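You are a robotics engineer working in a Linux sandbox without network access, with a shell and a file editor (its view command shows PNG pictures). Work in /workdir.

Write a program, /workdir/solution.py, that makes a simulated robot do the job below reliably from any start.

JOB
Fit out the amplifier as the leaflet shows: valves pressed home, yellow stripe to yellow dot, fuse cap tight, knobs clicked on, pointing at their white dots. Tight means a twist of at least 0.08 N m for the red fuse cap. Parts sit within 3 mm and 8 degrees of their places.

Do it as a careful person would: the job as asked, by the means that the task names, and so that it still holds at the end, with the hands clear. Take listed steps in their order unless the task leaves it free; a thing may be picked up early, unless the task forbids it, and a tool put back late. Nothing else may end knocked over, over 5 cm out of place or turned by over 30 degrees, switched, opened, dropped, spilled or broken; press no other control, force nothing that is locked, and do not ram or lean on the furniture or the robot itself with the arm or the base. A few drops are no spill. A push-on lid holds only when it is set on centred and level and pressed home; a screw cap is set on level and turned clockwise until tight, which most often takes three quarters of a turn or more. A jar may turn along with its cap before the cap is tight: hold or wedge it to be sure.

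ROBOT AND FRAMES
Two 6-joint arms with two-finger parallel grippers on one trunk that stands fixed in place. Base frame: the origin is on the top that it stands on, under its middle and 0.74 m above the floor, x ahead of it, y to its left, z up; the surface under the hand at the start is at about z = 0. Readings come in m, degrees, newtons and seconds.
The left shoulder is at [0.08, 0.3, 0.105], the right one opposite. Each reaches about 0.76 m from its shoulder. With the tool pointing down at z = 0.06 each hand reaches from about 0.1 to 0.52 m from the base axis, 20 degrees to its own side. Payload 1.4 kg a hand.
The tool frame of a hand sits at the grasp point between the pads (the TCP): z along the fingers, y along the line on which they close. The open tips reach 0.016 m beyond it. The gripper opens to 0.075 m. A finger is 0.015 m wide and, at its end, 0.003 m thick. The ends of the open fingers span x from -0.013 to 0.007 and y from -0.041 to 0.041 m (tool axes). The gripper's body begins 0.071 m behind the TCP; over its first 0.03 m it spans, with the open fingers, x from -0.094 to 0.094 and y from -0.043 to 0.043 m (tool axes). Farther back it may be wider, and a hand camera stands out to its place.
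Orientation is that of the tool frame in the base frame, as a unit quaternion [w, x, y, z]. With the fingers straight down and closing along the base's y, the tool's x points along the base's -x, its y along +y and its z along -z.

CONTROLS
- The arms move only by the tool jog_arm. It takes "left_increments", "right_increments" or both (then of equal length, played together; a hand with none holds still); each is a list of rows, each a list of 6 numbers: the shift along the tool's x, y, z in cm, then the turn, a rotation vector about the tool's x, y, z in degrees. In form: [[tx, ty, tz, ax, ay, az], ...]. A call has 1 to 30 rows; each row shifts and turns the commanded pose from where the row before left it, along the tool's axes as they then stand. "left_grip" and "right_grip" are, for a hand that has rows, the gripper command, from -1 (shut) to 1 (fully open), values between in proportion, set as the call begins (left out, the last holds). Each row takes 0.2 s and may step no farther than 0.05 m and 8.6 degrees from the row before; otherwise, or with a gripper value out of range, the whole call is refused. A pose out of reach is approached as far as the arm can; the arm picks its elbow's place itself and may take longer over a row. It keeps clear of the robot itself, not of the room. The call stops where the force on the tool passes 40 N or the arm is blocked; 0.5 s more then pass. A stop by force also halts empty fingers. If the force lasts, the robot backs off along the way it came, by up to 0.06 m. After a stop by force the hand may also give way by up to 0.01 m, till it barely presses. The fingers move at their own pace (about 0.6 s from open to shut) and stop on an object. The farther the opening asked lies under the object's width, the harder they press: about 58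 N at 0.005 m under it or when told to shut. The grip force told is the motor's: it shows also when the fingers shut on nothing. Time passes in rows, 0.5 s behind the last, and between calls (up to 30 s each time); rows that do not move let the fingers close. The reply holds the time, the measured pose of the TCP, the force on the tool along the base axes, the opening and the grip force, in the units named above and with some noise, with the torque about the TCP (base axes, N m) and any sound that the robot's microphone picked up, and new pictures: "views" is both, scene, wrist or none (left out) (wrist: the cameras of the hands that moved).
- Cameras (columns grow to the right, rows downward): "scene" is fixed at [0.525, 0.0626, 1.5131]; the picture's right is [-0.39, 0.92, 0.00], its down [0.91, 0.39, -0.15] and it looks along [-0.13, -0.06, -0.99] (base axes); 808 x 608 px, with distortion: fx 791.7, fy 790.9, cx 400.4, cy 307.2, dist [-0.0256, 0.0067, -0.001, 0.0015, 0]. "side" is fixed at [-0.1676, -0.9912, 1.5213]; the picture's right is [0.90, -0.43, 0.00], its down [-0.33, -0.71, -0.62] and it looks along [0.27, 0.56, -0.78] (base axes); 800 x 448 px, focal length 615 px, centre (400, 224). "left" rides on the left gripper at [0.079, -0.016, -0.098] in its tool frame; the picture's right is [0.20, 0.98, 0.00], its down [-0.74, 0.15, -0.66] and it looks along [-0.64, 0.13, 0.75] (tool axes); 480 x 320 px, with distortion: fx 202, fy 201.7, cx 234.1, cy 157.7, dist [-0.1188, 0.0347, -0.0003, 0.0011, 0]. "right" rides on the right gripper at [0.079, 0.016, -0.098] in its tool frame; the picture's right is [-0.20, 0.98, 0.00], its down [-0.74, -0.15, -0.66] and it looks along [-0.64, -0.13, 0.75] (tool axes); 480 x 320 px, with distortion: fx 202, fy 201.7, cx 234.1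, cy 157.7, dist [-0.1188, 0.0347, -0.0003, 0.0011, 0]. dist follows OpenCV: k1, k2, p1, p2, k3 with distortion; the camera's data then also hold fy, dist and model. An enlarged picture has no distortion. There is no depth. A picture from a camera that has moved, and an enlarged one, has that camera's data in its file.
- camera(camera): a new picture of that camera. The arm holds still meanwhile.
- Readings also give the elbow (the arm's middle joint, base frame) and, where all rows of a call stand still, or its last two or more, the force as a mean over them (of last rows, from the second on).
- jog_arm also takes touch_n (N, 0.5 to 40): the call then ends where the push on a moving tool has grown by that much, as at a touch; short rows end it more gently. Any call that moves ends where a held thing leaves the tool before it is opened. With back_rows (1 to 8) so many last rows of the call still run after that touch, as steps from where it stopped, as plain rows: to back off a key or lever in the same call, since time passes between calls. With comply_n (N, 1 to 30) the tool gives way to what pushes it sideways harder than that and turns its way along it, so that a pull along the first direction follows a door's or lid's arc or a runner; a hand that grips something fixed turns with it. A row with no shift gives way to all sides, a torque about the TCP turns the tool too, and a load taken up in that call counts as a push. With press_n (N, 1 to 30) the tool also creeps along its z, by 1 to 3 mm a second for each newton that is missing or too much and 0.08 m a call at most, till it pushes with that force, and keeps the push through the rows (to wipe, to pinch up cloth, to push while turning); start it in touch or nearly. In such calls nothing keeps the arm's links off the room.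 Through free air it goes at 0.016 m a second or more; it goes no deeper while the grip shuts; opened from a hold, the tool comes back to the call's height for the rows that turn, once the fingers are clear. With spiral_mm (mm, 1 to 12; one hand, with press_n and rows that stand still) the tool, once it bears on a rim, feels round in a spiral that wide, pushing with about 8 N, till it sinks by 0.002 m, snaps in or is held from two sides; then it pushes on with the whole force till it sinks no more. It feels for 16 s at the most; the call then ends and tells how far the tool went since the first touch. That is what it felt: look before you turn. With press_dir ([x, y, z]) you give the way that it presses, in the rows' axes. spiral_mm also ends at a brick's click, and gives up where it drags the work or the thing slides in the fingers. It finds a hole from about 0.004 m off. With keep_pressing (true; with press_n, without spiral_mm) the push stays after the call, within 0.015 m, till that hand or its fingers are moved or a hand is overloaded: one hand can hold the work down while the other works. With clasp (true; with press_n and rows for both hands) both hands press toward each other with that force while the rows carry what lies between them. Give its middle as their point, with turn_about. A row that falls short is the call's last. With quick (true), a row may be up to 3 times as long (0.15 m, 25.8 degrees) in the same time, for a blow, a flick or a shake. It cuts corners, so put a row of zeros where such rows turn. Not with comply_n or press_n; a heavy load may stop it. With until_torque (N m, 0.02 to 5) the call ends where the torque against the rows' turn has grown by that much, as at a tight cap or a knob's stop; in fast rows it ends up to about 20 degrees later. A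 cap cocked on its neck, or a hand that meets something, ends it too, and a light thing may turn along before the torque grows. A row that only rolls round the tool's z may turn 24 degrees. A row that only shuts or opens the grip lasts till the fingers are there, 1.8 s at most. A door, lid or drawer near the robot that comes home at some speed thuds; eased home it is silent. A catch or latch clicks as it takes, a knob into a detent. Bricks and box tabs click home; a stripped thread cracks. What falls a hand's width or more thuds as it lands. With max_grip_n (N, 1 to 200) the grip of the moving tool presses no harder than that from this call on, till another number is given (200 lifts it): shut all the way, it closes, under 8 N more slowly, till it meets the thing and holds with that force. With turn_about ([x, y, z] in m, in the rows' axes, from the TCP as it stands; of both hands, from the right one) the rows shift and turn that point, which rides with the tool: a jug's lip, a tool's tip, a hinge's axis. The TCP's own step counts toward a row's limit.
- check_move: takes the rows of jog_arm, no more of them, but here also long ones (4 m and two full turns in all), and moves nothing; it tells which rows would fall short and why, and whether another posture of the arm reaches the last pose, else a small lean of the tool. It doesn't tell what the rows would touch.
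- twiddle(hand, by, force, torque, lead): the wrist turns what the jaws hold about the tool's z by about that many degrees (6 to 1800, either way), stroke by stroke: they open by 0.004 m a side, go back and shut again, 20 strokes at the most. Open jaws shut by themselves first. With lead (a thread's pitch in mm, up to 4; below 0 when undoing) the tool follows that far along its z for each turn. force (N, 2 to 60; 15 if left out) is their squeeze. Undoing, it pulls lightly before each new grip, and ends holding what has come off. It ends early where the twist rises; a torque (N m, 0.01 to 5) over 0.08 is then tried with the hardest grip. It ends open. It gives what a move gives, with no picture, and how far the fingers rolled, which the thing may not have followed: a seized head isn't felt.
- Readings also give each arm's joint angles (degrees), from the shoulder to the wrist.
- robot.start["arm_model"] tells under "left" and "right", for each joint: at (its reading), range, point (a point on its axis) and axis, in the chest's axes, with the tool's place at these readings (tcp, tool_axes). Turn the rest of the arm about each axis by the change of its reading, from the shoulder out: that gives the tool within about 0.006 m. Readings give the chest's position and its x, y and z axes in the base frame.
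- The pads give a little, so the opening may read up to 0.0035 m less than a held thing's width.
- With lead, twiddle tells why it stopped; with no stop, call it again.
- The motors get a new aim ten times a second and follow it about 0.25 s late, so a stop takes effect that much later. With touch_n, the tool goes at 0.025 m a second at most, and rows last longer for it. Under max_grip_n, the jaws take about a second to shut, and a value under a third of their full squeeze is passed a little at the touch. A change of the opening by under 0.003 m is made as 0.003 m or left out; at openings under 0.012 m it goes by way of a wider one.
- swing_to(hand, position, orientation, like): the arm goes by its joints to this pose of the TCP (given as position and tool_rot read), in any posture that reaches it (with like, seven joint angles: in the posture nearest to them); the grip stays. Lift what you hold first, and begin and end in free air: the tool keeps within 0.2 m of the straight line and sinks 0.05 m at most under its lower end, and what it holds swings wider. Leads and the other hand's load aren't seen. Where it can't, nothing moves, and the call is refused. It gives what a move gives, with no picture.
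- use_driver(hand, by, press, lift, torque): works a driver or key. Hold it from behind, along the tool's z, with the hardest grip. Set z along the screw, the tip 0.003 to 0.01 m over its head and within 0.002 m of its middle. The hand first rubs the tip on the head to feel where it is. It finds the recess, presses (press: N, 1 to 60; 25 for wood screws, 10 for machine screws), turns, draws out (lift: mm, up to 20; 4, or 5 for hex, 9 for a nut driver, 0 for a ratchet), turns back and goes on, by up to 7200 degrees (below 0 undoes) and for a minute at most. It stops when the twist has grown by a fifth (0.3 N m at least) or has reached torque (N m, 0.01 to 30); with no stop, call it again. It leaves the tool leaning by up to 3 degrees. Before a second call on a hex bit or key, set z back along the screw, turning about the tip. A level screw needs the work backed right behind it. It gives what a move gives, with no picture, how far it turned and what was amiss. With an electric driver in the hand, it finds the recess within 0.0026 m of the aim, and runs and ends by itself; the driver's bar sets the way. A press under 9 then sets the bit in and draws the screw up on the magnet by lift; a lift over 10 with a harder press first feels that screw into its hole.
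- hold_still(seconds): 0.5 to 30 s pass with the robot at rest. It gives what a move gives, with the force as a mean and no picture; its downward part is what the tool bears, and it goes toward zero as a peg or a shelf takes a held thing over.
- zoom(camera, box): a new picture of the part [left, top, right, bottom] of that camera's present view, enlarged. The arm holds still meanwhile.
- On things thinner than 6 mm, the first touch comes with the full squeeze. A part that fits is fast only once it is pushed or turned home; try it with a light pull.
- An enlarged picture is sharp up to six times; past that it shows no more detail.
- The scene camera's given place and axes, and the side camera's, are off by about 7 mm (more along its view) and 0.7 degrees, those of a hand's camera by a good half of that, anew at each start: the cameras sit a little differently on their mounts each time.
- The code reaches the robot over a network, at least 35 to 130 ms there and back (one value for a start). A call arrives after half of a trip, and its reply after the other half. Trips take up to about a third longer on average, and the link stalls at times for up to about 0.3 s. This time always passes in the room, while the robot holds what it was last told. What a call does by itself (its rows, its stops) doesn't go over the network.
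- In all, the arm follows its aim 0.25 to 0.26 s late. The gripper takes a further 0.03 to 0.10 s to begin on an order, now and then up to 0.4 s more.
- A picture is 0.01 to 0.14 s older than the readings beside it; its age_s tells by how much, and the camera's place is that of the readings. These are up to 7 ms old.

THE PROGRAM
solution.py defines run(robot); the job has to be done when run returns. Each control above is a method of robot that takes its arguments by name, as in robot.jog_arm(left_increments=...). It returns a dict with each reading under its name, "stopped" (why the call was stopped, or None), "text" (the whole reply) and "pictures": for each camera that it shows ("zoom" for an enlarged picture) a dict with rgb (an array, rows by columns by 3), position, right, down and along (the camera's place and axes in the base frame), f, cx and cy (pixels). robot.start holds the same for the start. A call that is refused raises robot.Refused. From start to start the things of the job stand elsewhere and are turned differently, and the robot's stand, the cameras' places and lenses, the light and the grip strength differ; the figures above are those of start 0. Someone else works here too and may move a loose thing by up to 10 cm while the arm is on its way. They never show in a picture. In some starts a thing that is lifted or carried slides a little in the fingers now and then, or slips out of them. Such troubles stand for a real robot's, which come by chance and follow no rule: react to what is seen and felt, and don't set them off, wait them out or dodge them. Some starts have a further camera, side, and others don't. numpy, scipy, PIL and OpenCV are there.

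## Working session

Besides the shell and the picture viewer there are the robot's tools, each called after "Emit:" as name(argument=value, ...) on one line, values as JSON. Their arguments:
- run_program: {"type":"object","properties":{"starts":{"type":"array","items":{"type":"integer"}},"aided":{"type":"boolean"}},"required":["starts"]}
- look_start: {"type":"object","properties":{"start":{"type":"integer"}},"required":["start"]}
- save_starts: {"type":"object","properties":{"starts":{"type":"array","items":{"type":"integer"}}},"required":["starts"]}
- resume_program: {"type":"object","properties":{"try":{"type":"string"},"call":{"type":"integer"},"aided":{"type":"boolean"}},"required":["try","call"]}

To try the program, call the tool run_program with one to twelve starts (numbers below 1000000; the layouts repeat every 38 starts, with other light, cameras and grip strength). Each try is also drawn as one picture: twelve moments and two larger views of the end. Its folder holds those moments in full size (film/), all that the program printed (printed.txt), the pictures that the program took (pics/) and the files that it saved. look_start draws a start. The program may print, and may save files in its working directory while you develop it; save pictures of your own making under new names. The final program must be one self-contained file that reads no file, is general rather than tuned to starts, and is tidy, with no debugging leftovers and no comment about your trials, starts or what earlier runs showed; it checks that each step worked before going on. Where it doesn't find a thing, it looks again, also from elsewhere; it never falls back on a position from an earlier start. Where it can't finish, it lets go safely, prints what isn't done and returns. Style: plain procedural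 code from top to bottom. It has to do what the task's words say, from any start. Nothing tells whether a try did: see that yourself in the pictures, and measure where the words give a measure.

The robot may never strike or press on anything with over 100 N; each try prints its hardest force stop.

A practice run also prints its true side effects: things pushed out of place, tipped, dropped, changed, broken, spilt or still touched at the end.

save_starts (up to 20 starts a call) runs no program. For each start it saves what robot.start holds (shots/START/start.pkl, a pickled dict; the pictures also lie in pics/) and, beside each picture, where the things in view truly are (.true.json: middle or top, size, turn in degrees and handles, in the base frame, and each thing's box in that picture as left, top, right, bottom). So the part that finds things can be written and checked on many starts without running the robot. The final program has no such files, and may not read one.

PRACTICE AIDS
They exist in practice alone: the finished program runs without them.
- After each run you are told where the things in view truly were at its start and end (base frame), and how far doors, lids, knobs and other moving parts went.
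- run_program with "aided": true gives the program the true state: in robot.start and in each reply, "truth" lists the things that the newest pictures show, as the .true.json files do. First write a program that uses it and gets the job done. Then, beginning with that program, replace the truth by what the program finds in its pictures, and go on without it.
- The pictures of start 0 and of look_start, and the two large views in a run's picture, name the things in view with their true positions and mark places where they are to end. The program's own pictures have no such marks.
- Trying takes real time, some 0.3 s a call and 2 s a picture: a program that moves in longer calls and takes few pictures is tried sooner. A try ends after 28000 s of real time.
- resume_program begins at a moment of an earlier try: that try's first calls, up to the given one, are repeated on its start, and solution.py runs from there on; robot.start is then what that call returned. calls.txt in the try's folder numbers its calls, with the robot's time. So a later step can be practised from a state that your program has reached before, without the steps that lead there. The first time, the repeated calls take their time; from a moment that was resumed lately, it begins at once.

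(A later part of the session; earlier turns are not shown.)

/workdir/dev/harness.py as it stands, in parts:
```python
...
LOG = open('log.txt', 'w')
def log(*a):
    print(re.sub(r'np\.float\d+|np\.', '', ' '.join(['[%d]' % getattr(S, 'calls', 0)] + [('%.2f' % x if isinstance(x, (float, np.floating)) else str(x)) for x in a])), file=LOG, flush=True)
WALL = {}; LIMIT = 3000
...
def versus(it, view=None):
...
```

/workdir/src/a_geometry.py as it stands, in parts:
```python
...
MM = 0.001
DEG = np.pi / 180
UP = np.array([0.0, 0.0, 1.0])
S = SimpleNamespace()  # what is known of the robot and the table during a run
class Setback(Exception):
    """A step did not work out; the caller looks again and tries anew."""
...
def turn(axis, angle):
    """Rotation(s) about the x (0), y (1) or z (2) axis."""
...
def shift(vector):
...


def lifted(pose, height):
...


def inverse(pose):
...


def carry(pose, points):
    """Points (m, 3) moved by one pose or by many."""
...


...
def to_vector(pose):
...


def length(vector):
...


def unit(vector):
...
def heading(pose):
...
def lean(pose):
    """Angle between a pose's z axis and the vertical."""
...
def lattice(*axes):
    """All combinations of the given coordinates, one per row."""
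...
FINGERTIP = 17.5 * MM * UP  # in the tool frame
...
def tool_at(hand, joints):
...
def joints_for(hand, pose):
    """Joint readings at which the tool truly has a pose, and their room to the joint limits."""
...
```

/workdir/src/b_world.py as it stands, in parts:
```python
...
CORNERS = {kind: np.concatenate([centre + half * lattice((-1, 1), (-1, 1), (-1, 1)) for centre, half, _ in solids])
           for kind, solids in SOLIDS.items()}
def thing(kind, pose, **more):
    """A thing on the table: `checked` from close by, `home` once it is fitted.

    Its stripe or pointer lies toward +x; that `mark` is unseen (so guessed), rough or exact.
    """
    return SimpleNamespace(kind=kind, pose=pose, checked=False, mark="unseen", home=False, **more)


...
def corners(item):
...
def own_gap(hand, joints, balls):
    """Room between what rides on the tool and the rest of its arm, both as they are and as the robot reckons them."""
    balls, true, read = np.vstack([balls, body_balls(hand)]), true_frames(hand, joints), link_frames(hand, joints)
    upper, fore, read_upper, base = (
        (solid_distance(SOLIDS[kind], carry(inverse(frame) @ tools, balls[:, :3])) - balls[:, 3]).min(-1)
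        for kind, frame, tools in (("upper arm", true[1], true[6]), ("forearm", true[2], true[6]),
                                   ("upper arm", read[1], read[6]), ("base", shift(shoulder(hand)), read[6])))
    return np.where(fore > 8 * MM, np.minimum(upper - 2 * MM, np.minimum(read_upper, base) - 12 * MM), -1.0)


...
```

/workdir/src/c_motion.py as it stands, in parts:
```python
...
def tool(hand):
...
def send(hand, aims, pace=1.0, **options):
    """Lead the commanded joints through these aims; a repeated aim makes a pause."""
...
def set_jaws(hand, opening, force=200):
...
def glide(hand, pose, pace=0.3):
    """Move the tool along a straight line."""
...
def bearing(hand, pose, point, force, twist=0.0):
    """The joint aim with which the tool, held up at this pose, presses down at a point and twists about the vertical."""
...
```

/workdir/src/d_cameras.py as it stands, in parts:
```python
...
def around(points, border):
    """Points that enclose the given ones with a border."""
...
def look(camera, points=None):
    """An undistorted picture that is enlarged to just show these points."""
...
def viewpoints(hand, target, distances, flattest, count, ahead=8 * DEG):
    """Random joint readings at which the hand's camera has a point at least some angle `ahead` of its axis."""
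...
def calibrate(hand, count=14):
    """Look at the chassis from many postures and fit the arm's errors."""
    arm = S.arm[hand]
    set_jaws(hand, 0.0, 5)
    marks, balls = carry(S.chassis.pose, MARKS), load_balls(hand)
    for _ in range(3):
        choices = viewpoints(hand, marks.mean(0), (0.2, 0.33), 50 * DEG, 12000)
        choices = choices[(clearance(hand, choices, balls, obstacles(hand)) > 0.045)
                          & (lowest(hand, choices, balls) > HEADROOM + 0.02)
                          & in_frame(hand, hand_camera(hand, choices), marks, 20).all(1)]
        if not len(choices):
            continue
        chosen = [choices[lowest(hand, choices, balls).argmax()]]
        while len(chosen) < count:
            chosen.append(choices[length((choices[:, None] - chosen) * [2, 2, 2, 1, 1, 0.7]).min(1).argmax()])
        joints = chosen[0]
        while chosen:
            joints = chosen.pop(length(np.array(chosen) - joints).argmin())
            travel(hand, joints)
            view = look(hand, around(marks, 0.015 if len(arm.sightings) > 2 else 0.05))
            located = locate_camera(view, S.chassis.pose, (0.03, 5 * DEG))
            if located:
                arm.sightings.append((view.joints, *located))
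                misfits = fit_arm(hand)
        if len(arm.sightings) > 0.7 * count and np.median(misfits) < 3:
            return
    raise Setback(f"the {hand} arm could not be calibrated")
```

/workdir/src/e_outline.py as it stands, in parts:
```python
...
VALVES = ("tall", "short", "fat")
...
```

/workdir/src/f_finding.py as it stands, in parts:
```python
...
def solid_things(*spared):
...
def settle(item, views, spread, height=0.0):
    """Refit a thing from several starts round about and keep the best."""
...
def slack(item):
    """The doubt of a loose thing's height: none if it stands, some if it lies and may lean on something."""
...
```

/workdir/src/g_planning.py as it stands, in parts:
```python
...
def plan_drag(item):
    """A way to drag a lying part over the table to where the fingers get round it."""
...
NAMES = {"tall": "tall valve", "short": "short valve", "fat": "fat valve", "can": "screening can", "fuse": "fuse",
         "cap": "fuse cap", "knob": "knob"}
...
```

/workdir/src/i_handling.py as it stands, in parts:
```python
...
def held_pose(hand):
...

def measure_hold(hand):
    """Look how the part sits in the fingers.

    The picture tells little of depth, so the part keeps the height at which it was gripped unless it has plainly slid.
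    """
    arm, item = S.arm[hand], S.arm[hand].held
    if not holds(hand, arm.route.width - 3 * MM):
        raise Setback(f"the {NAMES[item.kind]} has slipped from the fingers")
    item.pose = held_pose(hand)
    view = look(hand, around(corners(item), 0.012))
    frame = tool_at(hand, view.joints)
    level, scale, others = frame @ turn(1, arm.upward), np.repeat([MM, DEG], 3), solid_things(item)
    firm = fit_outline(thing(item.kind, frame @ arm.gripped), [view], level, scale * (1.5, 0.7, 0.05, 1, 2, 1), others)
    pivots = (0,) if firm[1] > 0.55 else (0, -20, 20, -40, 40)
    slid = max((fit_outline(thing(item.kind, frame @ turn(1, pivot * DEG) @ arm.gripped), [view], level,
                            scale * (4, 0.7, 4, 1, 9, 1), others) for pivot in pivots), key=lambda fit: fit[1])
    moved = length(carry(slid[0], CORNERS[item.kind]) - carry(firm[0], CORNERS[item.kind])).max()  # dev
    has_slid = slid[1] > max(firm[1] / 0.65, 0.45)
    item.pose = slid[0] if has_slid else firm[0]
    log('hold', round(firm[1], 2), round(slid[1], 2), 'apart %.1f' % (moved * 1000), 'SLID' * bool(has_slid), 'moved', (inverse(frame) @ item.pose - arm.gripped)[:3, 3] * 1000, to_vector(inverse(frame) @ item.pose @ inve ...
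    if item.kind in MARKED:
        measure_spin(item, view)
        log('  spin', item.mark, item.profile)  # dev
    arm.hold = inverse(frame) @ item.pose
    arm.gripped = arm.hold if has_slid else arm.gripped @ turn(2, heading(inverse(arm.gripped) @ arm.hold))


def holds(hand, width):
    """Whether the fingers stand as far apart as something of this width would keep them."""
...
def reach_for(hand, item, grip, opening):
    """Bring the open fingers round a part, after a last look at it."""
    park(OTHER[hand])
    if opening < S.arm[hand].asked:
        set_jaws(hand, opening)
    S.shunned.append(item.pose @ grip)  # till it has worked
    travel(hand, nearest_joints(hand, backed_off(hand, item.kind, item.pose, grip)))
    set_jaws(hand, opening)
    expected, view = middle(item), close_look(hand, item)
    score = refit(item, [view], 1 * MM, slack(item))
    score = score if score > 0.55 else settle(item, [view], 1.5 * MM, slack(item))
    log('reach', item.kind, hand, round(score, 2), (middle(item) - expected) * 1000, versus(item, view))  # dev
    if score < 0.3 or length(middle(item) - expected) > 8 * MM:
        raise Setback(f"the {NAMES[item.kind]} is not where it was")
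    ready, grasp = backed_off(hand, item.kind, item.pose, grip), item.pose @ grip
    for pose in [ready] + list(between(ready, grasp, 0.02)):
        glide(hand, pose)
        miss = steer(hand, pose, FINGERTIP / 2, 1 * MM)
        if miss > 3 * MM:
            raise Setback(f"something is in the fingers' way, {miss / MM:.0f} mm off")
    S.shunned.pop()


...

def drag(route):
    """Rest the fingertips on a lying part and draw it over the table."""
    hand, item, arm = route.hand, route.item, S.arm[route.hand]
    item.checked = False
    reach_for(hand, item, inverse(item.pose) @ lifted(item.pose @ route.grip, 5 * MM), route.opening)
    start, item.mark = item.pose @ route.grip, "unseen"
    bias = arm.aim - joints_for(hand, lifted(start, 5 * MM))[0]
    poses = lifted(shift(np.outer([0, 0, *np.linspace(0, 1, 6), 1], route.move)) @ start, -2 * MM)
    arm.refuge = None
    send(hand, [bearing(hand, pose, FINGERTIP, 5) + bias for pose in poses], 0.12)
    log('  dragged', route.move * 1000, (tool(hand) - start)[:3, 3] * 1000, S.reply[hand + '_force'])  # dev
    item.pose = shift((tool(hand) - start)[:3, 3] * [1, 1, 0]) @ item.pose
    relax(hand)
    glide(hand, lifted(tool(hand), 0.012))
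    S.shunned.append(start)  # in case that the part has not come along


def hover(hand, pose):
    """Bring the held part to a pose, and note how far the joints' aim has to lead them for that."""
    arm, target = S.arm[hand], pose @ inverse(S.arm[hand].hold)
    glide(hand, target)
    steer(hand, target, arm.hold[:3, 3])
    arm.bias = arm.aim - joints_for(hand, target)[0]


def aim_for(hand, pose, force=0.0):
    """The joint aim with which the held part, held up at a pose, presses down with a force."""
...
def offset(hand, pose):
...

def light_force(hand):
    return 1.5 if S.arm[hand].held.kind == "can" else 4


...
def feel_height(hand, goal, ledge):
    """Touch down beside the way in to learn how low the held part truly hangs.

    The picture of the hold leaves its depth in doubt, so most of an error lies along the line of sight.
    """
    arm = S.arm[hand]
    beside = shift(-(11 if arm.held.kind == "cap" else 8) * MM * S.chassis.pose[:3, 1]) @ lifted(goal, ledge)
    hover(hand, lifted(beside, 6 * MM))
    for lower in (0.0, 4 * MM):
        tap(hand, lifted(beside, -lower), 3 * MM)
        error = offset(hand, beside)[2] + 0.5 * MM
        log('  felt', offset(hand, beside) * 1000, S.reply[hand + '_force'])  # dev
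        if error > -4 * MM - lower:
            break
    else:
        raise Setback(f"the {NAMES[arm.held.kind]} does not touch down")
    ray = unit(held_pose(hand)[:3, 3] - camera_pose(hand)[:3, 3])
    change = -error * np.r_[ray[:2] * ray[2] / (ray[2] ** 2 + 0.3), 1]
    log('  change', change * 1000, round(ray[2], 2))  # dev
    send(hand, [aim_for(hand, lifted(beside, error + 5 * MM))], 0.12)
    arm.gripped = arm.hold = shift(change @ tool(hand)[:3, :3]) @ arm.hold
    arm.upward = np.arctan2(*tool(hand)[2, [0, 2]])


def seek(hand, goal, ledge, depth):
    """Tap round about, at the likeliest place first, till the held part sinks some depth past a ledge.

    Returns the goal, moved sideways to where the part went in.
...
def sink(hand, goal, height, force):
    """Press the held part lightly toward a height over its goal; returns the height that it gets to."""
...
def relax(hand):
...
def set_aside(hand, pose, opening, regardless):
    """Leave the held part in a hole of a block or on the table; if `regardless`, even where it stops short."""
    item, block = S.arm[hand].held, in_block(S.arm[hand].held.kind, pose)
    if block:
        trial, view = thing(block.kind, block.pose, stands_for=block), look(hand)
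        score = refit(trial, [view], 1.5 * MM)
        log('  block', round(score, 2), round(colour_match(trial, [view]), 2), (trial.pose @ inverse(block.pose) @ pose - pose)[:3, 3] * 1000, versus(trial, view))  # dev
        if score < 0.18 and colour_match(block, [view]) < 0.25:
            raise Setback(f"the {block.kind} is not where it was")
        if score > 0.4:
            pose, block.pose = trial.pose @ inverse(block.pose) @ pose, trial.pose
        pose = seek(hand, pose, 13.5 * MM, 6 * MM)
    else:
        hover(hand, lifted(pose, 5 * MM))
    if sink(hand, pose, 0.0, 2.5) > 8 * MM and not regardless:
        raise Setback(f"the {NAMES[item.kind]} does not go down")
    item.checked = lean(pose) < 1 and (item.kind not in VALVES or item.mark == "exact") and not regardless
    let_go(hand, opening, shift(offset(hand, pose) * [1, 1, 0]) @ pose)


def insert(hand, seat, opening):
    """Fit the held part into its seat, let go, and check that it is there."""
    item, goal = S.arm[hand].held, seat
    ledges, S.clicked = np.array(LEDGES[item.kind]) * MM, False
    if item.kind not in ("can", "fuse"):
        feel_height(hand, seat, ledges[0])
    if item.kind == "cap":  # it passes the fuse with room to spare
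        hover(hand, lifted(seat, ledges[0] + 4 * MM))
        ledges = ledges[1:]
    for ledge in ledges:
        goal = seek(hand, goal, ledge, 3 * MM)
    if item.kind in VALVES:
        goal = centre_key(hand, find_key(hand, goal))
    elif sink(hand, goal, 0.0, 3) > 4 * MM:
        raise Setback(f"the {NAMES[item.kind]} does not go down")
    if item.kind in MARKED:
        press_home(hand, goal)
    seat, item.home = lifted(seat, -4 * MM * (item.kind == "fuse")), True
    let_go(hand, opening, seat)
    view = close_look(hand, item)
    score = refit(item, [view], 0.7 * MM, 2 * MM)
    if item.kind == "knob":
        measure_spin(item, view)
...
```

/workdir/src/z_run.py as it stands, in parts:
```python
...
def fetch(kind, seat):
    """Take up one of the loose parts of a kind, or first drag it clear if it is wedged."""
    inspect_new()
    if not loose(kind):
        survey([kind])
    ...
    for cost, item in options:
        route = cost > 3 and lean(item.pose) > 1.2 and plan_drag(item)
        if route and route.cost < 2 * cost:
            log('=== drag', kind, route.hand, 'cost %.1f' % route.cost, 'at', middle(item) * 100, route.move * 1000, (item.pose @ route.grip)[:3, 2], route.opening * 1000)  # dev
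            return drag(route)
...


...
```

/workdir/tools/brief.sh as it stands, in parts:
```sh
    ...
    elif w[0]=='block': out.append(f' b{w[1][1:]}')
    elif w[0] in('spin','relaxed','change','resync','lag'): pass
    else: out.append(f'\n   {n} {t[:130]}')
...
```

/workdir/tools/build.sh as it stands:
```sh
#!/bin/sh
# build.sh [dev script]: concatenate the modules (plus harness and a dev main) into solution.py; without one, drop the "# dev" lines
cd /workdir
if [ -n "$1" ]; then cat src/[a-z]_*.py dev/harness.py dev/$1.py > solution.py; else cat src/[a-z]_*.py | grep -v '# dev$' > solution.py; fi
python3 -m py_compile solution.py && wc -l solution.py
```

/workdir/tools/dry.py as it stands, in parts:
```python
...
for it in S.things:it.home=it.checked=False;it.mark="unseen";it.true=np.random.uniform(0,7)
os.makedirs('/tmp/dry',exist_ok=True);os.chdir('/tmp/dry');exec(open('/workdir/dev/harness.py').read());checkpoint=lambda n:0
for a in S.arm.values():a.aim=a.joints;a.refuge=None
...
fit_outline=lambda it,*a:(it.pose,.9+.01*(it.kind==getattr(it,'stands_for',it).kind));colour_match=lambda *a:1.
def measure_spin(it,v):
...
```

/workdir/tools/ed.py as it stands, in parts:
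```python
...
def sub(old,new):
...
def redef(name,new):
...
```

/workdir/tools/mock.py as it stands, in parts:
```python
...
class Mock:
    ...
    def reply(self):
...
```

```bash
cd /workdir; cat src/e_outline.py
```

```text
# ---------------------------------------------------------------- fitting outlines to pictures

# What shows of each round part, in mm.  Sides: height and radius at both ends, and a
# weight; rims: height, radius and a weight.
VALVE_SIDES, VALVE_RIMS = [(1.5, 15.7, 19, 15.75, 2.0), (-10, 4, -2, 4, 0.3)], [(0.3, 15.65, 1.5)]
SIDES = {
    "tall": VALVE_SIDES + [(25, 14.2, 80, 14.3, 0.5)],
    "short": VALVE_SIDES + [(25, 13.4, 48, 13.5, 0.5)],
    "fat": VALVE_SIDES + [(26, 15.4, 53, 21.7, 0.5), (63, 21.6, 80, 15.6, 0.4), (83, 15.5, 92, 15.5, 0.3)],
    "can": [(2, 19.45, 74, 19.45, 0.7)],
    "knob": [(1, 12.1, 16.5, 12.1, 1.0)],
    "cap": [(4, 13, 22, 13, 1.0)],
    "fuse": [(1, 3.05, 6, 3.05, 1.0), (8, 2.9, 24, 2.9, 0.5), (26, 3.05, 31, 3.05, 2.0)],
}
RIMS = {
    "tall": VALVE_RIMS + [(20.1, 15.8, 0.4), (32.3, 12.3, 0.5), (75, 12.3, 0.4)],
    "short": VALVE_RIMS + [(19.4, 15.9, 0.5), (26.3, 11.8, 0.4), (45.1, 11.5, 0.4)],
    "fat": VALVE_RIMS + [(20.3, 15.7, 0.6), (35.3, 13.4, 0.4), (84, 13, 0.4)],
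    "can": [(0, 19.4, 0.7), (79, 17.3, 1.0), (79, 6.7, 3.0)],
    "knob": [(0.3, 12.1, 1.0), (17.4, 11.9, 1.0)],
    "cap": [(0, 12.4, 1.0), (25.6, 12.1, 1.0)],
    "fuse": [(0.4, 2.95, 1.0), (25.5, 3.0, 1.0), (31.6, 2.95, 1.0)],
}
DOMES = {"tall": (82.5, 13.7, 6.3, 0.8), "short": (50, 13.1, 7, 0.8), "fat": (93, 14, 8, 0.8)}
HEIGHT = {"tall": 91 * MM, "short": 58 * MM, "fat": 102 * MM, "can": 79 * MM, "knob": 18 * MM, "cap": 26 * MM,
          "fuse": 32 * MM, "large block": BLOCK_TOP, "small block": BLOCK_TOP}
VALVES = ("tall", "short", "fat")
OPAQUE = {kind: [rod(15.3, 0.6, 19.5), rod(13.8, 1, 21.5), rod(6, 26, z), rod(radius - 1.5, z, z + 4)]
          for kind, (z, radius, _, _) in DOMES.items()}
OPAQUE.update(can=[rod(18.5, 0.5, 75), rod(16.5, 70, 78.5)], knob=[rod(11.4, 0.5, 17.3)], cap=[rod(11.9, 0.5, 25.3)],
              fuse=[rod(2.6, 0.5, 31.4)])
OPAQUE.update({kind: [(centre, half - 0.5 * MM, 0) for centre, half, _ in SOLIDS[kind]] for kind in HOLES})


def middle(item):
    return carry(item.pose, HEIGHT[item.kind] / 2 * UP)


def circle(z, radius, weight, x=0.0, y=0.0):
    angle = np.linspace(0, 2 * np.pi, int(2.5 * radius) + 6, endpoint=False)
    cos, sin, one = np.cos(angle), np.sin(angle), np.ones(len(angle))
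    return np.c_[x + radius * cos, y + radius * sin, z * one, -sin, cos, 0 * one, weight * one]


def block_edges(kind):
    x, y, _ = SOLIDS[kind][0][1] / MM
    rows = [lattice(np.arange(4 - x, x, 5), (-y, y), (0, 18), [1], [0], [0], [0.5]),
            lattice((-x, x), np.arange(4 - y, y, 5), (0, 18), [0], [1], [0], [0.5])]
    rows += [circle(18, 10.25, 1.0, *hole[:2] / MM) for hole in HOLES[kind]]
    return rows + [circle(18, 4, 0.5, *FUSE_HOLE[:2] / MM)] * (kind == "small block")


def dome_edge(eye, z, radius, rise, weight):
    stretch = np.array([radius, radius, rise])
    toward = unit((eye - z * UP) / stretch)
    level = unit(np.cross(toward, [1e-6, 0, 1]))
    axes = np.array([level, np.cross(toward, level), toward])
    rows = circle(0, radius, weight)
    points, tangents = rows[:, :3] / radius @ axes * stretch, unit(rows[:, 3:6] @ axes * stretch)
    return np.c_[points + z * UP, tangents, rows[:, 6]][points[:, 2] > -1]


def round_edges(kind, eye):
    away, bearing = np.hypot(*eye[:2]), np.arctan2(eye[1], eye[0])
    rows = [circle(*rim) for rim in RIMS[kind]] + ([dome_edge(eye, *DOMES[kind])] if kind in DOMES else [])
    for z0, r0, z1, r1, weight in SIDES[kind]:
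        slope = (r1 - r0) / (z1 - z0)
        grazing = (r0 - slope * (z0 - eye[2])) / max(away, 1e-6)
        if abs(grazing) < 0.9:
            z = np.linspace(z0, z1, int((z1 - z0) / 2.5) + 2)
            for angle in bearing + np.array([-1, 1]) * np.arccos(grazing):
                out = np.array([np.cos(angle), np.sin(angle), 0])
                points = np.outer(r0 + slope * (z - z0), out) + np.outer(z, UP)
                rows.append(np.c_[points, np.tile(unit(slope * out + UP), (len(z), 1)), np.full(len(z), weight)])
        elif abs(slope) > 0.1:
            rows.append(circle(*((z0, r0) if r0 > r1 else (z1, r1)), weight))
    return rows


def outline(kind, eye):
    """Points on the edges that an eye (in the thing's frame) sees, their tangents and weights."""
    rows = np.vstack(block_edges(kind) if kind in HOLES else round_edges(kind, eye / MM))
    return rows[:, :3] * MM, rows[:, 3:6], rows[:, 6]


def robot_balls(view):
    """Balls in the world that cover the robot as it stands when a picture is taken."""
    found = []
    for hand, arm in S.arm.items():
        frames = true_frames(hand, view.joints if hand == view.camera else arm.joints)
        groups = [(6, finger_balls(arm.opening)), (6, body_balls(hand)[:-1 if hand == view.camera else None])]
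        groups += [(k, np.array(balls) * MM) for k, balls in ARM_BALLS.items() if hand != view.camera]
        groups += [(k, lattice([0], [0], heights, [radius]) * MM)
                   for k, heights, radius in ((0, (-75, -45), 36), (1, (0, 45, 95), 44))]
        found += [np.c_[carry(frames[k], balls[:, :3]), balls[:, 3] * 1.15 + MM] for k, balls in groups]
    return np.vstack(found)


def toward_eye(view, points):
    """Steps from each point toward a view's camera."""
    return points[:, None] + unit(view.pose[:3, 3] - points)[:, None] * np.geomspace(1.5 * MM, 0.12, 20)[:, None]


def facing(view, points, item):
    """Which points an item's own body leaves in sight."""
    return solid_distance(OPAQUE[item.kind], carry(inverse(item.pose), toward_eye(view, points))).min(1) > 0


def in_sight(view, points, others=()):
    """Which points lie in a picture, hidden neither by the robot nor by these things."""
    if len(points) > 2000:
        return in_batches(lambda some: in_sight(view, some, others), points, 2000)
    eye = view.pose[:3, 3]
    centres = view.robot[:, :3] - eye
    along = unit(points - eye) @ centres.T
    seen = ~((along > 0) & (along < length(points - eye)[:, None])
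             & ((centres ** 2).sum(1) - along ** 2 < view.robot[:, 3] ** 2)).any(1)
    seen &= (np.abs(project(view, points) + 0.5 - view.size / 2) < view.size / 2 - 3).all(1)
    if others and seen.any():
        seen[seen] = gap(toward_eye(view, points[seen]), np.zeros(1), others, -1.0, 0.0) > -MM
    return seen


def edge_profiles(view, item, reach, others):
    """How strong an edge the picture has across each visible point of an item's outline.

    Returns the points, the directions across, weights, strengths from 0 to 1 at 49
    offsets within the reach, and the weights of the points that other things hide.
    """
    eye = view.pose[:3, 3]
    points, tangents, weights = outline(item.kind, carry(inverse(item.pose), eye))
    points, tangents = carry(item.pose, points), tangents @ item.pose[:3, :3].T
    across = np.cross(tangents, unit(points - eye))
    weights, across = weights * length(across), unit(across)
    front, seen = facing(view, points, item), in_sight(view, points, others)
    covered = weights[front & ~seen]
    points, tangents, across, weights = (column[front & seen] for column in (points, tangents, across, weights))
    if not len(points):
        return points, across, weights, np.zeros((0, 49)), covered
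    step, pixel = reach / 24, length(points - eye).mean() / view.f
    fine = int(np.ceil(step / pixel))
    blur = max(1.0 * pixel, 0.7 * step, 0.2 * MM)
    offsets = np.arange(-28 * fine, 28 * fine + 1) * step / fine
    grid = (points[:, None, None] + tangents[:, None, None] * np.linspace(-0.9, 0.9, 5)[:, None, None] * MM
            + across[:, None, None] * offsets[:, None])
    colours = np.log(sample(view, grid).mean(1) + 25)
    slope = length(ndimage.gaussian_filter1d(colours, blur * fine / step, axis=1, order=1)) * blur * fine / step
    strength = np.nan_to_num(slope[:, 4 * fine:-4 * fine:fine])
    return points, across, weights, strength / (strength + 0.06), covered


def fit_outline(item, views, frame, doubt, others=()):
    """Move an item till its outline lies on the pictures' edges.

    `doubt` tells how far it may shift along and turn about the axes of `frame`.
    Returns the new pose and how well edges back the outline there, from 0 to 1.
    """
    doubt, state = np.array(doubt, float), np.zeros(6)
    trial = thing(item.kind, item.pose)
    spread = max(doubt[:3].max(), doubt[3:].max() * HEIGHT[item.kind] / 2)
    for reach, stepper in ((max(3 * spread, 4 * MM), best_step), (3.5 * MM, best_step), (2 * MM, fine_step),
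                           (2 * MM, fine_step), (2 * MM, None)):
        points, across, weights, strength, covered = map(
            np.concatenate, zip(*(edge_profiles(view, trial, reach, others) for view in views)))
        if weights.sum() < 6:
            return item.pose, 0.0
        if stepper:
            centre = carry(frame, doubt[:3] * state[:3])
            effect = np.c_[across @ frame[:3, :3], np.cross(points - centre, across) @ frame[:3, :3]] * doubt
            state = state + stepper(effect / (reach / 24), weights, strength, state)
            trial.pose = frame @ from_vector(doubt * state) @ inverse(frame) @ item.pose
    crests = (strength[:, 1:-1] > strength[:, :-2]) & (strength[:, 1:-1] >= strength[:, 2:])
    hits = (strength[:, 1:-1] * crests * np.exp(-0.5 * (np.arange(-23, 24) / 7) ** 2)).max(1)
    return trial.pose, hits @ weights / max(weights.sum(), 0.7 * (weights.sum() + covered.sum()))


def best_step(effect, weights, strength, state):
    """Random search, ever narrower, for the change of state that gathers most edge strength."""
    best = np.zeros(6)
    rows = np.arange(len(effect))
    shape = np.linalg.cholesky(np.linalg.inv(np.eye(6) + (effect.T * weights) @ effect / weights.sum() / 14 ** 2))
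    for width in (1.0, 0.6, 0.35, 0.2, 0.1):
        smooth = ndimage.gaussian_filter1d(strength, 2.5 * width, axis=1)
        smooth[:, [0, -1]] = strength.mean(1, keepdims=True)
        steps = best + np.vstack([np.zeros(6), S.random.normal(0, width, (800, 6)) @ shape.T])
        gathered = smooth[rows, np.clip(np.rint(steps @ effect.T).astype(int) + 24, 0, 48)] @ weights
        best = steps[(gathered - 0.25 * ((state + steps) ** 2).sum(1)).argmax()]
    return best


def fine_step(effect, weights, strength, state):
    """Robust least-squares change of state toward the nearest strong edges."""
    rows = np.arange(len(effect))
    place = np.clip((strength * np.exp(-0.5 * ((np.arange(49) - 24) / 16) ** 2)).argmax(1), 1, 47)
    for _ in range(3):
        a, b, c = (strength[rows, place + k] for k in (-1, 0, 1))
        place = np.clip(place + (c > b) * 1 - (a > b), 1, 47)
    offsets = place - 24 + np.clip((a - c) / np.minimum(2 * (a - 2 * b + c), -1e-6), -1, 1)
    change = np.zeros(6)
    for scale in (10, 6, 3.6, 3.6):
        trust = weights * (b / 6) ** 2 / (1 + ((offsets - effect @ change) / scale) ** 2)
        change = np.linalg.solve((effect.T * trust) @ effect + np.eye(6), (effect.T * trust) @ offsets - state)
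    return change
```

```bash
cd /workdir; cp -r src old/src_042; cat > /tmp/e1.py <<'EOF'
exec(open('/workdir/tools/ed.py').read())
sub('''    return np.where(fore > 8 * MM, np.minimum(upper - 2 * MM, np.minimum(read_upper, base) - 12 * MM), -1.0)
''','''    ahead = (inverse(read[0]) @ read[4])[..., 0, 3] - 0.06  # near the first joint's axis the posture may flip
    room = np.min([upper - 2 * MM, read_upper - 12 * MM, base - 12 * MM, ahead / 2], 0)
    return np.where(fore > 8 * MM, room, -1.0)
''')
sub('''    for _ in range(3):
        choices = viewpoints(hand, marks.mean(0)''','''    for allowed in (3, 4, 5):
        choices = viewpoints(hand, marks.mean(0)''')
sub('np.median(misfits) < 3:','np.median(misfits) < allowed:')
sub('''    return SimpleNamespace(kind=kind, pose=pose, checked=False, mark="unseen", home=False, **more)''',
    '''    return SimpleNamespace(kind=kind, pose=pose, checked=False, mark="unseen", home=False, drags=0, **more)''')
redef('measure_hold','''
def measure_hold(hand, doubt=1.0):
    """Look how the part sits in the fingers, allowing for the usual `doubt` or a multiple of it.

    The picture tells little of depth, so the part keeps the height at which it was gripped unless it has plainly slid.
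    """
    arm, item = S.arm[hand], S.arm[hand].held
    if not holds(hand, arm.route.width - 3 * MM):
        raise Setback(f"the {NAMES[item.kind]} has slipped from the fingers")
    item.pose = held_pose(hand)
    view = look(hand, around(corners(item), 0.012))
    frame = tool_at(hand, view.joints)

    def fit(pivot, doubts):
        start = thing(item.kind, frame @ turn(1, pivot * DEG) @ arm.gripped)
        return fit_outline(start, [view], frame @ turn(1, arm.upward), np.repeat([MM, DEG], 3) * doubts, solid_things(item))

    firm = fit(0, (1.5 * doubt, 0.7, 0.05, 1, 2 * doubt, 1))
    pivots = (0,) if firm[1] > 0.55 else (0, -20, 20, -40, 40)
    slid = max((fit(pivot, (4, 0.7, 4, 1, 9, 1)) for pivot in pivots), key=lambda found: found[1])
    moved = length(carry(slid[0], CORNERS[item.kind]) - carry(firm[0], CORNERS[item.kind])).max()  # dev
    has_slid = slid[1] > max(firm[1] / 0.65, 0.45) and item.kind != "fuse"  # a finger's edge passes for a fuse
    item.pose = slid[0] if has_slid else firm[0]
    log('hold', round(firm[1], 2), round(slid[1], 2), 'apart %.1f' % (moved * 1000), 'SLID' * bool(has_slid), 'moved', (inverse(frame) @ item.pose - arm.gripped)[:3, 3] * 1000, to_vector(inverse(frame) @ item.pose @ inverse(arm.gripped))[3:] / DEG, 'w %.1f' % (arm.opening * 1000), versus(item, view))  # dev
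    if item.kind in VALVES or (item.kind == "knob" and (has_slid or item.mark != "exact")):
        measure_spin(item, view)
        log('  spin', item.mark, item.profile)  # dev
    arm.hold = inverse(frame) @ item.pose
    arm.gripped = arm.hold if has_slid else arm.gripped @ turn(2, heading(inverse(arm.gripped) @ arm.hold))
''')
sub('''    score = score if score > 0.55 else settle(item, [view], 1.5 * MM, slack(item))
    log('reach\'''','''    trial = thing(item.kind, item.pose, stands_for=item)
    if score < 0.55 and (wider := settle(trial, [view], 1.5 * MM, slack(item))) > score + 0.08:
        item.pose, score = trial.pose, wider
    log('reach\'''')
redef('drag','''
def drag(route):
    """Rest the fingertips on a lying part and draw it over the table."""
    hand, item, arm = route.hand, route.item, S.arm[route.hand]
    item.checked, item.drags = False, item.drags + 1
    reach_for(hand, item, inverse(item.pose) @ lifted(item.pose @ route.grip, 5 * MM), route.opening)
    start, item.mark = item.pose @ route.grip, "unseen"
    bias = arm.aim - joints_for(hand, lifted(start, 5 * MM))[0]
    arm.refuge, lead = None, np.zeros(3)
    for part in [*np.linspace(0, 1, int(length(route.move) / 0.02) + 2), 1, 1]:
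        wanted = shift(part * route.move) @ start
        send(hand, [bearing(hand, shift(lead - 2 * MM * UP) @ wanted, FINGERTIP, 5) + bias] * 2, 0.12)
        behind = carry(wanted, FINGERTIP) - carry(tool(hand), FINGERTIP)
        log('  dragging', round(part, 2), behind * 1000, S.reply[hand + '_force'])  # dev
        if behind[2] > 8 * MM:  # the fingertips have slid off
            break
        lead = lead + 0.7 * behind * [1, 1, 0]
        lead = unit(lead) * min(length(lead), 0.025)
    log('  dragged', route.move * 1000, (tool(hand) - start)[:3, 3] * 1000, S.reply[hand + '_force'])  # dev
    item.pose = shift((tool(hand) - start)[:3, 3] * [1, 1, 0]) @ item.pose
    relax(hand)
    set_jaws(hand, route.opening + 6 * MM)
    glide(hand, lifted(tool(hand), 0.012))
    S.shunned.append(start)  # in case that the part has not come along
''')
sub('''        route = cost > 3 and lean(item.pose) > 1.2 and plan_drag(item)
''','''        route = cost > (4.5 if item.drags < 2 else 99) and lean(item.pose) > 1.2 and plan_drag(item)
''')
redef('light_force','')
redef('tap','''
def tap(hand, pose, depth, force, first=()):
    """Lower the held part from just over a pose to some depth under it, adding a light force."""
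    steps = ((4 * MM, 0), (4 * MM, 0), (-depth / 2, 0), (-depth, force), (-depth, force))
    send(hand, [*first] + [aim_for(hand, lifted(pose, height), push) for height, push in steps], 0.12)
''')
sub('tap(hand, lifted(beside, -lower), 3 * MM)','tap(hand, lifted(beside, -lower), 3 * MM, 4)')
sub('''    The picture of the hold leaves its depth in doubt, so most of an error lies along the line of sight.
''','''    The picture of the hold leaves its depth in doubt, so most of a small error lies along the line of sight.
    After a large one the hold is looked at anew.
''')
sub('''    change = -error * np.r_[ray[:2] * ray[2] / (ray[2] ** 2 + 0.3), 1]
''','''    change = -np.r_[np.clip(error, -4 * MM, 4 * MM) * ray[:2] * ray[2] / (ray[2] ** 2 + 0.3), error]
''')
sub('''    arm.upward = np.arctan2(*tool(hand)[2, [0, 2]])


def seek''','''    arm.upward = np.arctan2(*tool(hand)[2, [0, 2]])
    if abs(error) > 4 * MM:
        measure_hold(hand, 2.0)


def seek''')
redef('seek','''
def seek(hand, goal, ledge, play):
    """Tap round about, at the likeliest place first, till the held part sinks past a ledge.

    Returns the goal, moved sideways to where the part went in.  A part with much `play` is lowered deep but
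    without force, as force makes the arm give way sideways where nothing holds it.
    """
    depth, force = (3 * MM, 4) if play < 2 * MM else (7.5 * MM, 0)
    hover(hand, lifted(goal, ledge + 4 * MM))
    places = lattice(*[np.arange(-14, 15) * play / 3] * 2, [0])
    odds = (1 + (0.6 * length(places) / play) ** 2) ** -2.5
    near = np.exp(-(length(places[:, None] - places) / play) ** 4)
    drift, aims = np.zeros(3), []
    for _ in range(20):
        target = places[(near @ odds).argmax()]
        tap(hand, shift(target - drift) @ lifted(goal, ledge), depth, force, aims)
        reached = offset(hand, goal) * [1, 1, 0]
        log('  tap', round(ledge * 1000), target[:2] * 1000, offset(hand, goal) * 1000, S.reply[hand + '_force'])  # dev
        if 1.5 * MM < ledge - offset(hand, goal)[2] <= 3 * MM:  # half way in, held back by friction
            sink(hand, shift(reached) @ goal, ledge - depth - MM, 2 * force or 2)
        if ledge - offset(hand, goal)[2] > 3 * MM:
            return shift(reached if force else target) @ goal
        drift += 0.4 * (reached - target)
        odds *= 1 - 0.8 * np.exp(-(length(places - reached) / play) ** 4)
        aims = [aim_for(hand, shift(reached) @ lifted(goal, ledge + 5 * MM))]
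    send(hand, aims, 0.12)
    raise Setback(f"the {NAMES[S.arm[hand].held.kind]} does not go in")
''')
sub('pose = seek(hand, pose, 13.5 * MM, 6 * MM)','pose = seek(hand, pose, 13.5 * MM, 3 * MM)')
sub('sink(hand, pose, 0.0, 2.5) > 8 * MM and','sink(hand, pose, 0.0, 2.5) > 11 * MM and')
sub('''    if item.kind == "cap":  # it passes the fuse with room to spare
''','''    if item.kind in ("cap", "can"):  # it passes the fuse or the glass with room to spare
''')
sub('goal = seek(hand, goal, ledge, 3 * MM)','goal = seek(hand, goal, ledge, (2 if item.kind == "can" else 1.5) * MM)')
sub('''    elif sink(hand, goal, 0.0, 3) > 4 * MM:
''','''    elif all(sink(hand, goal, -3 * MM, force) > 0.55 * ledges[-1] for force in (0, 3)):
''')
EOF
python3 /tmp/e1.py; python3 - <<'EOF'
s=open('/workdir/dev/harness.py').read()
s=s.replace("def log(*a):\n","PEAK = [200]\ndef log(*a):\n    rss = __import__('resource').getrusage(0).ru_maxrss >> 10\n    if rss > PEAK[0] + 40: PEAK[0] = rss; print('[%d] RSS %d before %s' % (getattr(S, 'calls', 0), rss, a[0]), file=LOG)\n")
open('/workdir/dev/harness.py','w').write(s)
s=open('/workdir/tools/brief.sh').read()
s=s.replace("('spin','relaxed','change','resync','lag')","('spin','relaxed','change','resync','lag','dragging','RSS')")
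open('/workdir/tools/brief.sh','w').write(s)
EOF
grep -n "felt\|change\|hold " runs/042_start52/log.txt | awk '{print}' | grep -B3 -A3 -E "felt \[[^]]* -?[4-9]\.[0-9]\]" | cut -c1-190 | head -40; cat tools/dry.py | head -50
```

```text
# dry run of work() on the kinematic mock with vision stubbed:  dry.py start
import sys
exec(open('/workdir/tools/lib.py').read());exec(open('/workdir/tools/mock.py').read());exec(open('/workdir/tools/surv.py').read())
i=int(sys.argv[1]);d=glob.glob(f'/workdir/runs/024_start{i}/ck_cal.pkl')[0];vars(S).update(pickle.load(open(d,'rb')))
S.things=pickle.load(open(f'/workdir/data/things{i}.pkl','rb'));S.chassis=S.things[0];S.clicked=False;S.shunned=[];S.ghosts=[];S.calls=0;S.truth=None
S.tight=False;S.last_seen=np.zeros(3)
for it in S.things:it.home=it.checked=False;it.mark="unseen";it.true=np.random.uniform(0,7)
os.makedirs('/tmp/dry',exist_ok=True);os.chdir('/tmp/dry');exec(open('/workdir/dev/harness.py').read());checkpoint=lambda n:0
for a in S.arm.values():a.aim=a.joints;a.refuge=None
m=Mock(S.reply);S.robot=Counted(m);t0=time.time()
fit_outline=lambda it,*a:(it.pose,.9+.01*(it.kind==getattr(it,'stands_for',it).kind));colour_match=lambda *a:1.
def measure_spin(it,v):
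    sq=1 if it.kind=='knob' else (it.pose@turn(2,it.true))[:3,0]@unit(v.pose[:3,3]-carry(it.pose@turn(2,it.true),[.016,0,.011]));it.profile=round(sq,2)
    if sq>.28 or (sq>.05 and it.mark=='unseen'):it.pose=it.pose@turn(2,it.true);it.true=0;it.mark='exact' if sq>.28 else 'rough'
    return sq>.05
inspect0=inspect
def inspect(it):
    b=it.pose@turn(2,it.true);inspect0(it);it.true=heading(inverse(it.pose)@b)
shut0=shut
def shut(hand,kind,width):
    try:shut0(hand,kind,width)
    except Setback:S.shunned=[]
    m.w[hand]=S.arm[hand].opening=width
tap0=tap
def tap(hand,pose,depth,first=()):
    tap0(hand,pose,depth,first)
    if sys._getframe(1).f_code.co_name=='feel_height':send(hand,[aim_for(hand,lifted(pose,-.001))])
twist0=twist;tw=[0]
def twist(hand,poses):
    tw[0]+=10*len(poses);return twist0(hand,poses)+[0,.3*(tw[0]>1080)]
guarded(work);print('robot time',round(m.t),'calls',m.n,'cpu',round(time.time()-t0))
```

```bash
cd /workdir; for d in runs/042_start*; do grep -h "felt" $d/log.txt | sed 's/.*felt \[\([^]]*\)\].*/\1/' | awk -v d=$d '{ if ($3>3||$3<-3.5) print d, $0}'; done; sed -i 's/def tap(hand,pose,depth,first=()):/def tap(hand,pose,depth,force,first=()):/; s/tap0(hand,pose,depth,first)/tap0(hand,pose,depth,force,first)/; s/it.home=it.checked=False;/it.home=it.checked=False;it.drags=0;/' tools/dry.py; export OMP_NUM_THREADS=1 OPENBLAS_NUM_THREADS=1; python3 tools/dry.py 38 | tail -5; grep -h "RSS\|GAVE\|SETB\|Error" /tmp/dry/log.txt | head
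```

```text
runs/042_start52  6.2  3.1 11.6
robot time 1170 calls 643 cpu 89
```

```bash
cd /workdir; n=$(grep -n "felt \[ 6.2" runs/042_start52/log.txt | cut -d: -f1); sed -n "$((n-10)),$((n+30))p" runs/042_start52/log.txt | cut -c1-200; tail -3 /tmp/dry/log.txt | cut -c1-200
```

```text
[502]   sink 0 2.50 [-0.1 -0.7 -0.2] [0.6, -0.2, 3.4] 
[507] inspect fat 1 [(0.34), (0.32), (0.57)] 0.57 exact ((1.0), (0.8), -18) | err [-1.6 -1.2  0.5] lean 0/0 spin -0
[507] === leg fat right cost 1.2 at [34.4 15.8  6.9] lean 0 exact tilt 32 h 56 open 58 t 844
[511]   resync right [-0.4 -0.4  1.  -0.3  0.2 -0.4] [-0.2 -0.2 -0.4  0.2  0.1 -0.1]
[513] reach fat right 0.57 [0.2 0.5 0. ] | err [-1.4 -0.8  0.5] lean 0/0 spin -0
[530] hold 0.40 0.46 apart 16.6  moved [-0.6 -2.4  0.3] [ 2.2 -0.2 -1.4] w 39.5 | err [-4.1 -1.5 14.1] lean 2/4 spin -7
[530]   spin exact ((0.73), (0.07), -53)
[530] put fat [ 384.7 -181.3   66. ] lean 0 tilt 32
[532] hold 0.41 0.56 apart 14.9  moved [ 0.6 -1.8 -0.4] [ 1.1  0.  -0.6] w 39.5 | err [-2.2 -3.5 12.5] lean 1/1 spin -7
[532]   spin exact ((0.62), (0.68), 9)
[540]   felt [ 6.2  3.1 11.6] [-0.8, 0.7, 12.6]
[540]   change [  7.4   3.5 -12.1] -0.65
[549]   tap 13 [0. 0.] [ 3.2  2.5 12.5] [0.0, -0.3, 4.3]
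[550]   tap 13 [0. 0.] [ 0.8  0.7 14.4] [-1.2, -0.5, 4.6]
[551]   tap 13 [-0.5 -0.5] [ 0.  -0.1 14.5] [0.4, 0.0, 4.9]
[552]   tap 13 [-1. -1.] [ 0.1 -0.5 14.4] [-0.1, -0.7, 5.6]
[553]   tap 13 [-1.5  1. ] [-1.1  1.  14.4] [0.0, 0.2, 4.9]
[554]   tap 13 [-1.5 -1.5] [-1.2 -1.2 14.5] [-0.1, 0.2, 5.2]
[555]   tap 13 [ 1.5 -1.5] [ 2.5 -1.3 14.4] [1.2, -0.7, 5.1]
[556]   tap 13 [ 0.5 -2.5] [-0.1 -3.  14.5] [0.0, -1.1, 4.2]
[557]   tap 13 [0.5 2.5] [ 0.9  1.4 14.6] [-1.0, -0.4, 4.2]
[558]   tap 13 [-2.5  0.5] [-2.   0.3 14.7] [-0.4, -0.2, 5.2]
[559]   tap 13 [-0.5  3. ] [-1.4  1.9 14.5] [-0.6, -0.2, 4.5]
[560]   tap 13 [ 1.5 -1.5] [ 4.  -0.5 14.6] [0.2, 0.2, 4.4]
[561]   tap 13 [ 1. -2.] [ 2.6 -2.6 14.5] [0.1, 0.4, 6.2]
[562]   tap 13 [0.5 3. ] [ 0.9  1.5 14.7] [-0.3, -0.8, 4.2]
[563]   tap 13 [-2.5 -2. ] [-3.3 -2.  14.6] [0.1, -0.5, 5.5]
[564]   tap 13 [ 1.  -1.5] [ 1.3 -1.6 14.6] [0.2, 0.2, 4.5]
[565]   tap 13 [0.  3.5] [-1.3  2.7 14.6] [-0.6, 0.5, 4.2]
[566]   tap 13 [1.  3.5] [-0.9  2.4 14.3] [-1.2, -0.4, 6.3]
[567]   tap 13 [-3.5  0.5] [-3.2  1.3 14.6] [-0.7, 0.4, 4.8]
[568]   tap 13 [2.5 0.5] [ 1.8  0.9 14.6] [0.6, -0.3, 6.4]
[569] SETBACK the fat valve does not go in
[577] scan scene  missing []
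[577] put fat [ 384.7 -181.3   66. ] lean 0 tilt 32
[579] hold 0.60 0.58 apart 5.7  moved [ 7.3  1.5 -4. ] [-0.6  4.7  0.1] w 39.1 | err [0.3 0.9 1.2] lean 5/3 spin -6
[579]   spin exact ((1.0), (0.69), 7)
[579]   hold changed
[579] put fat [347.7 161.1  18. ] lean 0 tilt 37
[581]   resync right [ 0.2  0.9 -2.1  0.7  0.   0.1] [ 0.2  0.  -0.3 -0.1 -0.1  0.1]
[582] hold 0.56 0.65 apart 7.8  moved [ 7.5  1.4 -4.1] [-0.4  4.8 -0.1] w 39.1 | err [-3.4  1.2  2.1] lean 0/3 spin 2
[756]   relaxed 20 False [-12.2  -1.1 -42.6] [-0.5  4.  -0.1]
[760] seated 0.91 [ 0.  0.  0.  0.  0. -0.] 1 
[762] END t 1170.20 cpu 88.62 rss 151 {'jog_arm': (643, 0), 'zoom': (119, 0)}
```

```bash
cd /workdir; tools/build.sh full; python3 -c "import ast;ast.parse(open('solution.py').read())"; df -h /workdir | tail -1
```

```text
2450 solution.py
/dev/vda        252G   18G   64G  22% /
```

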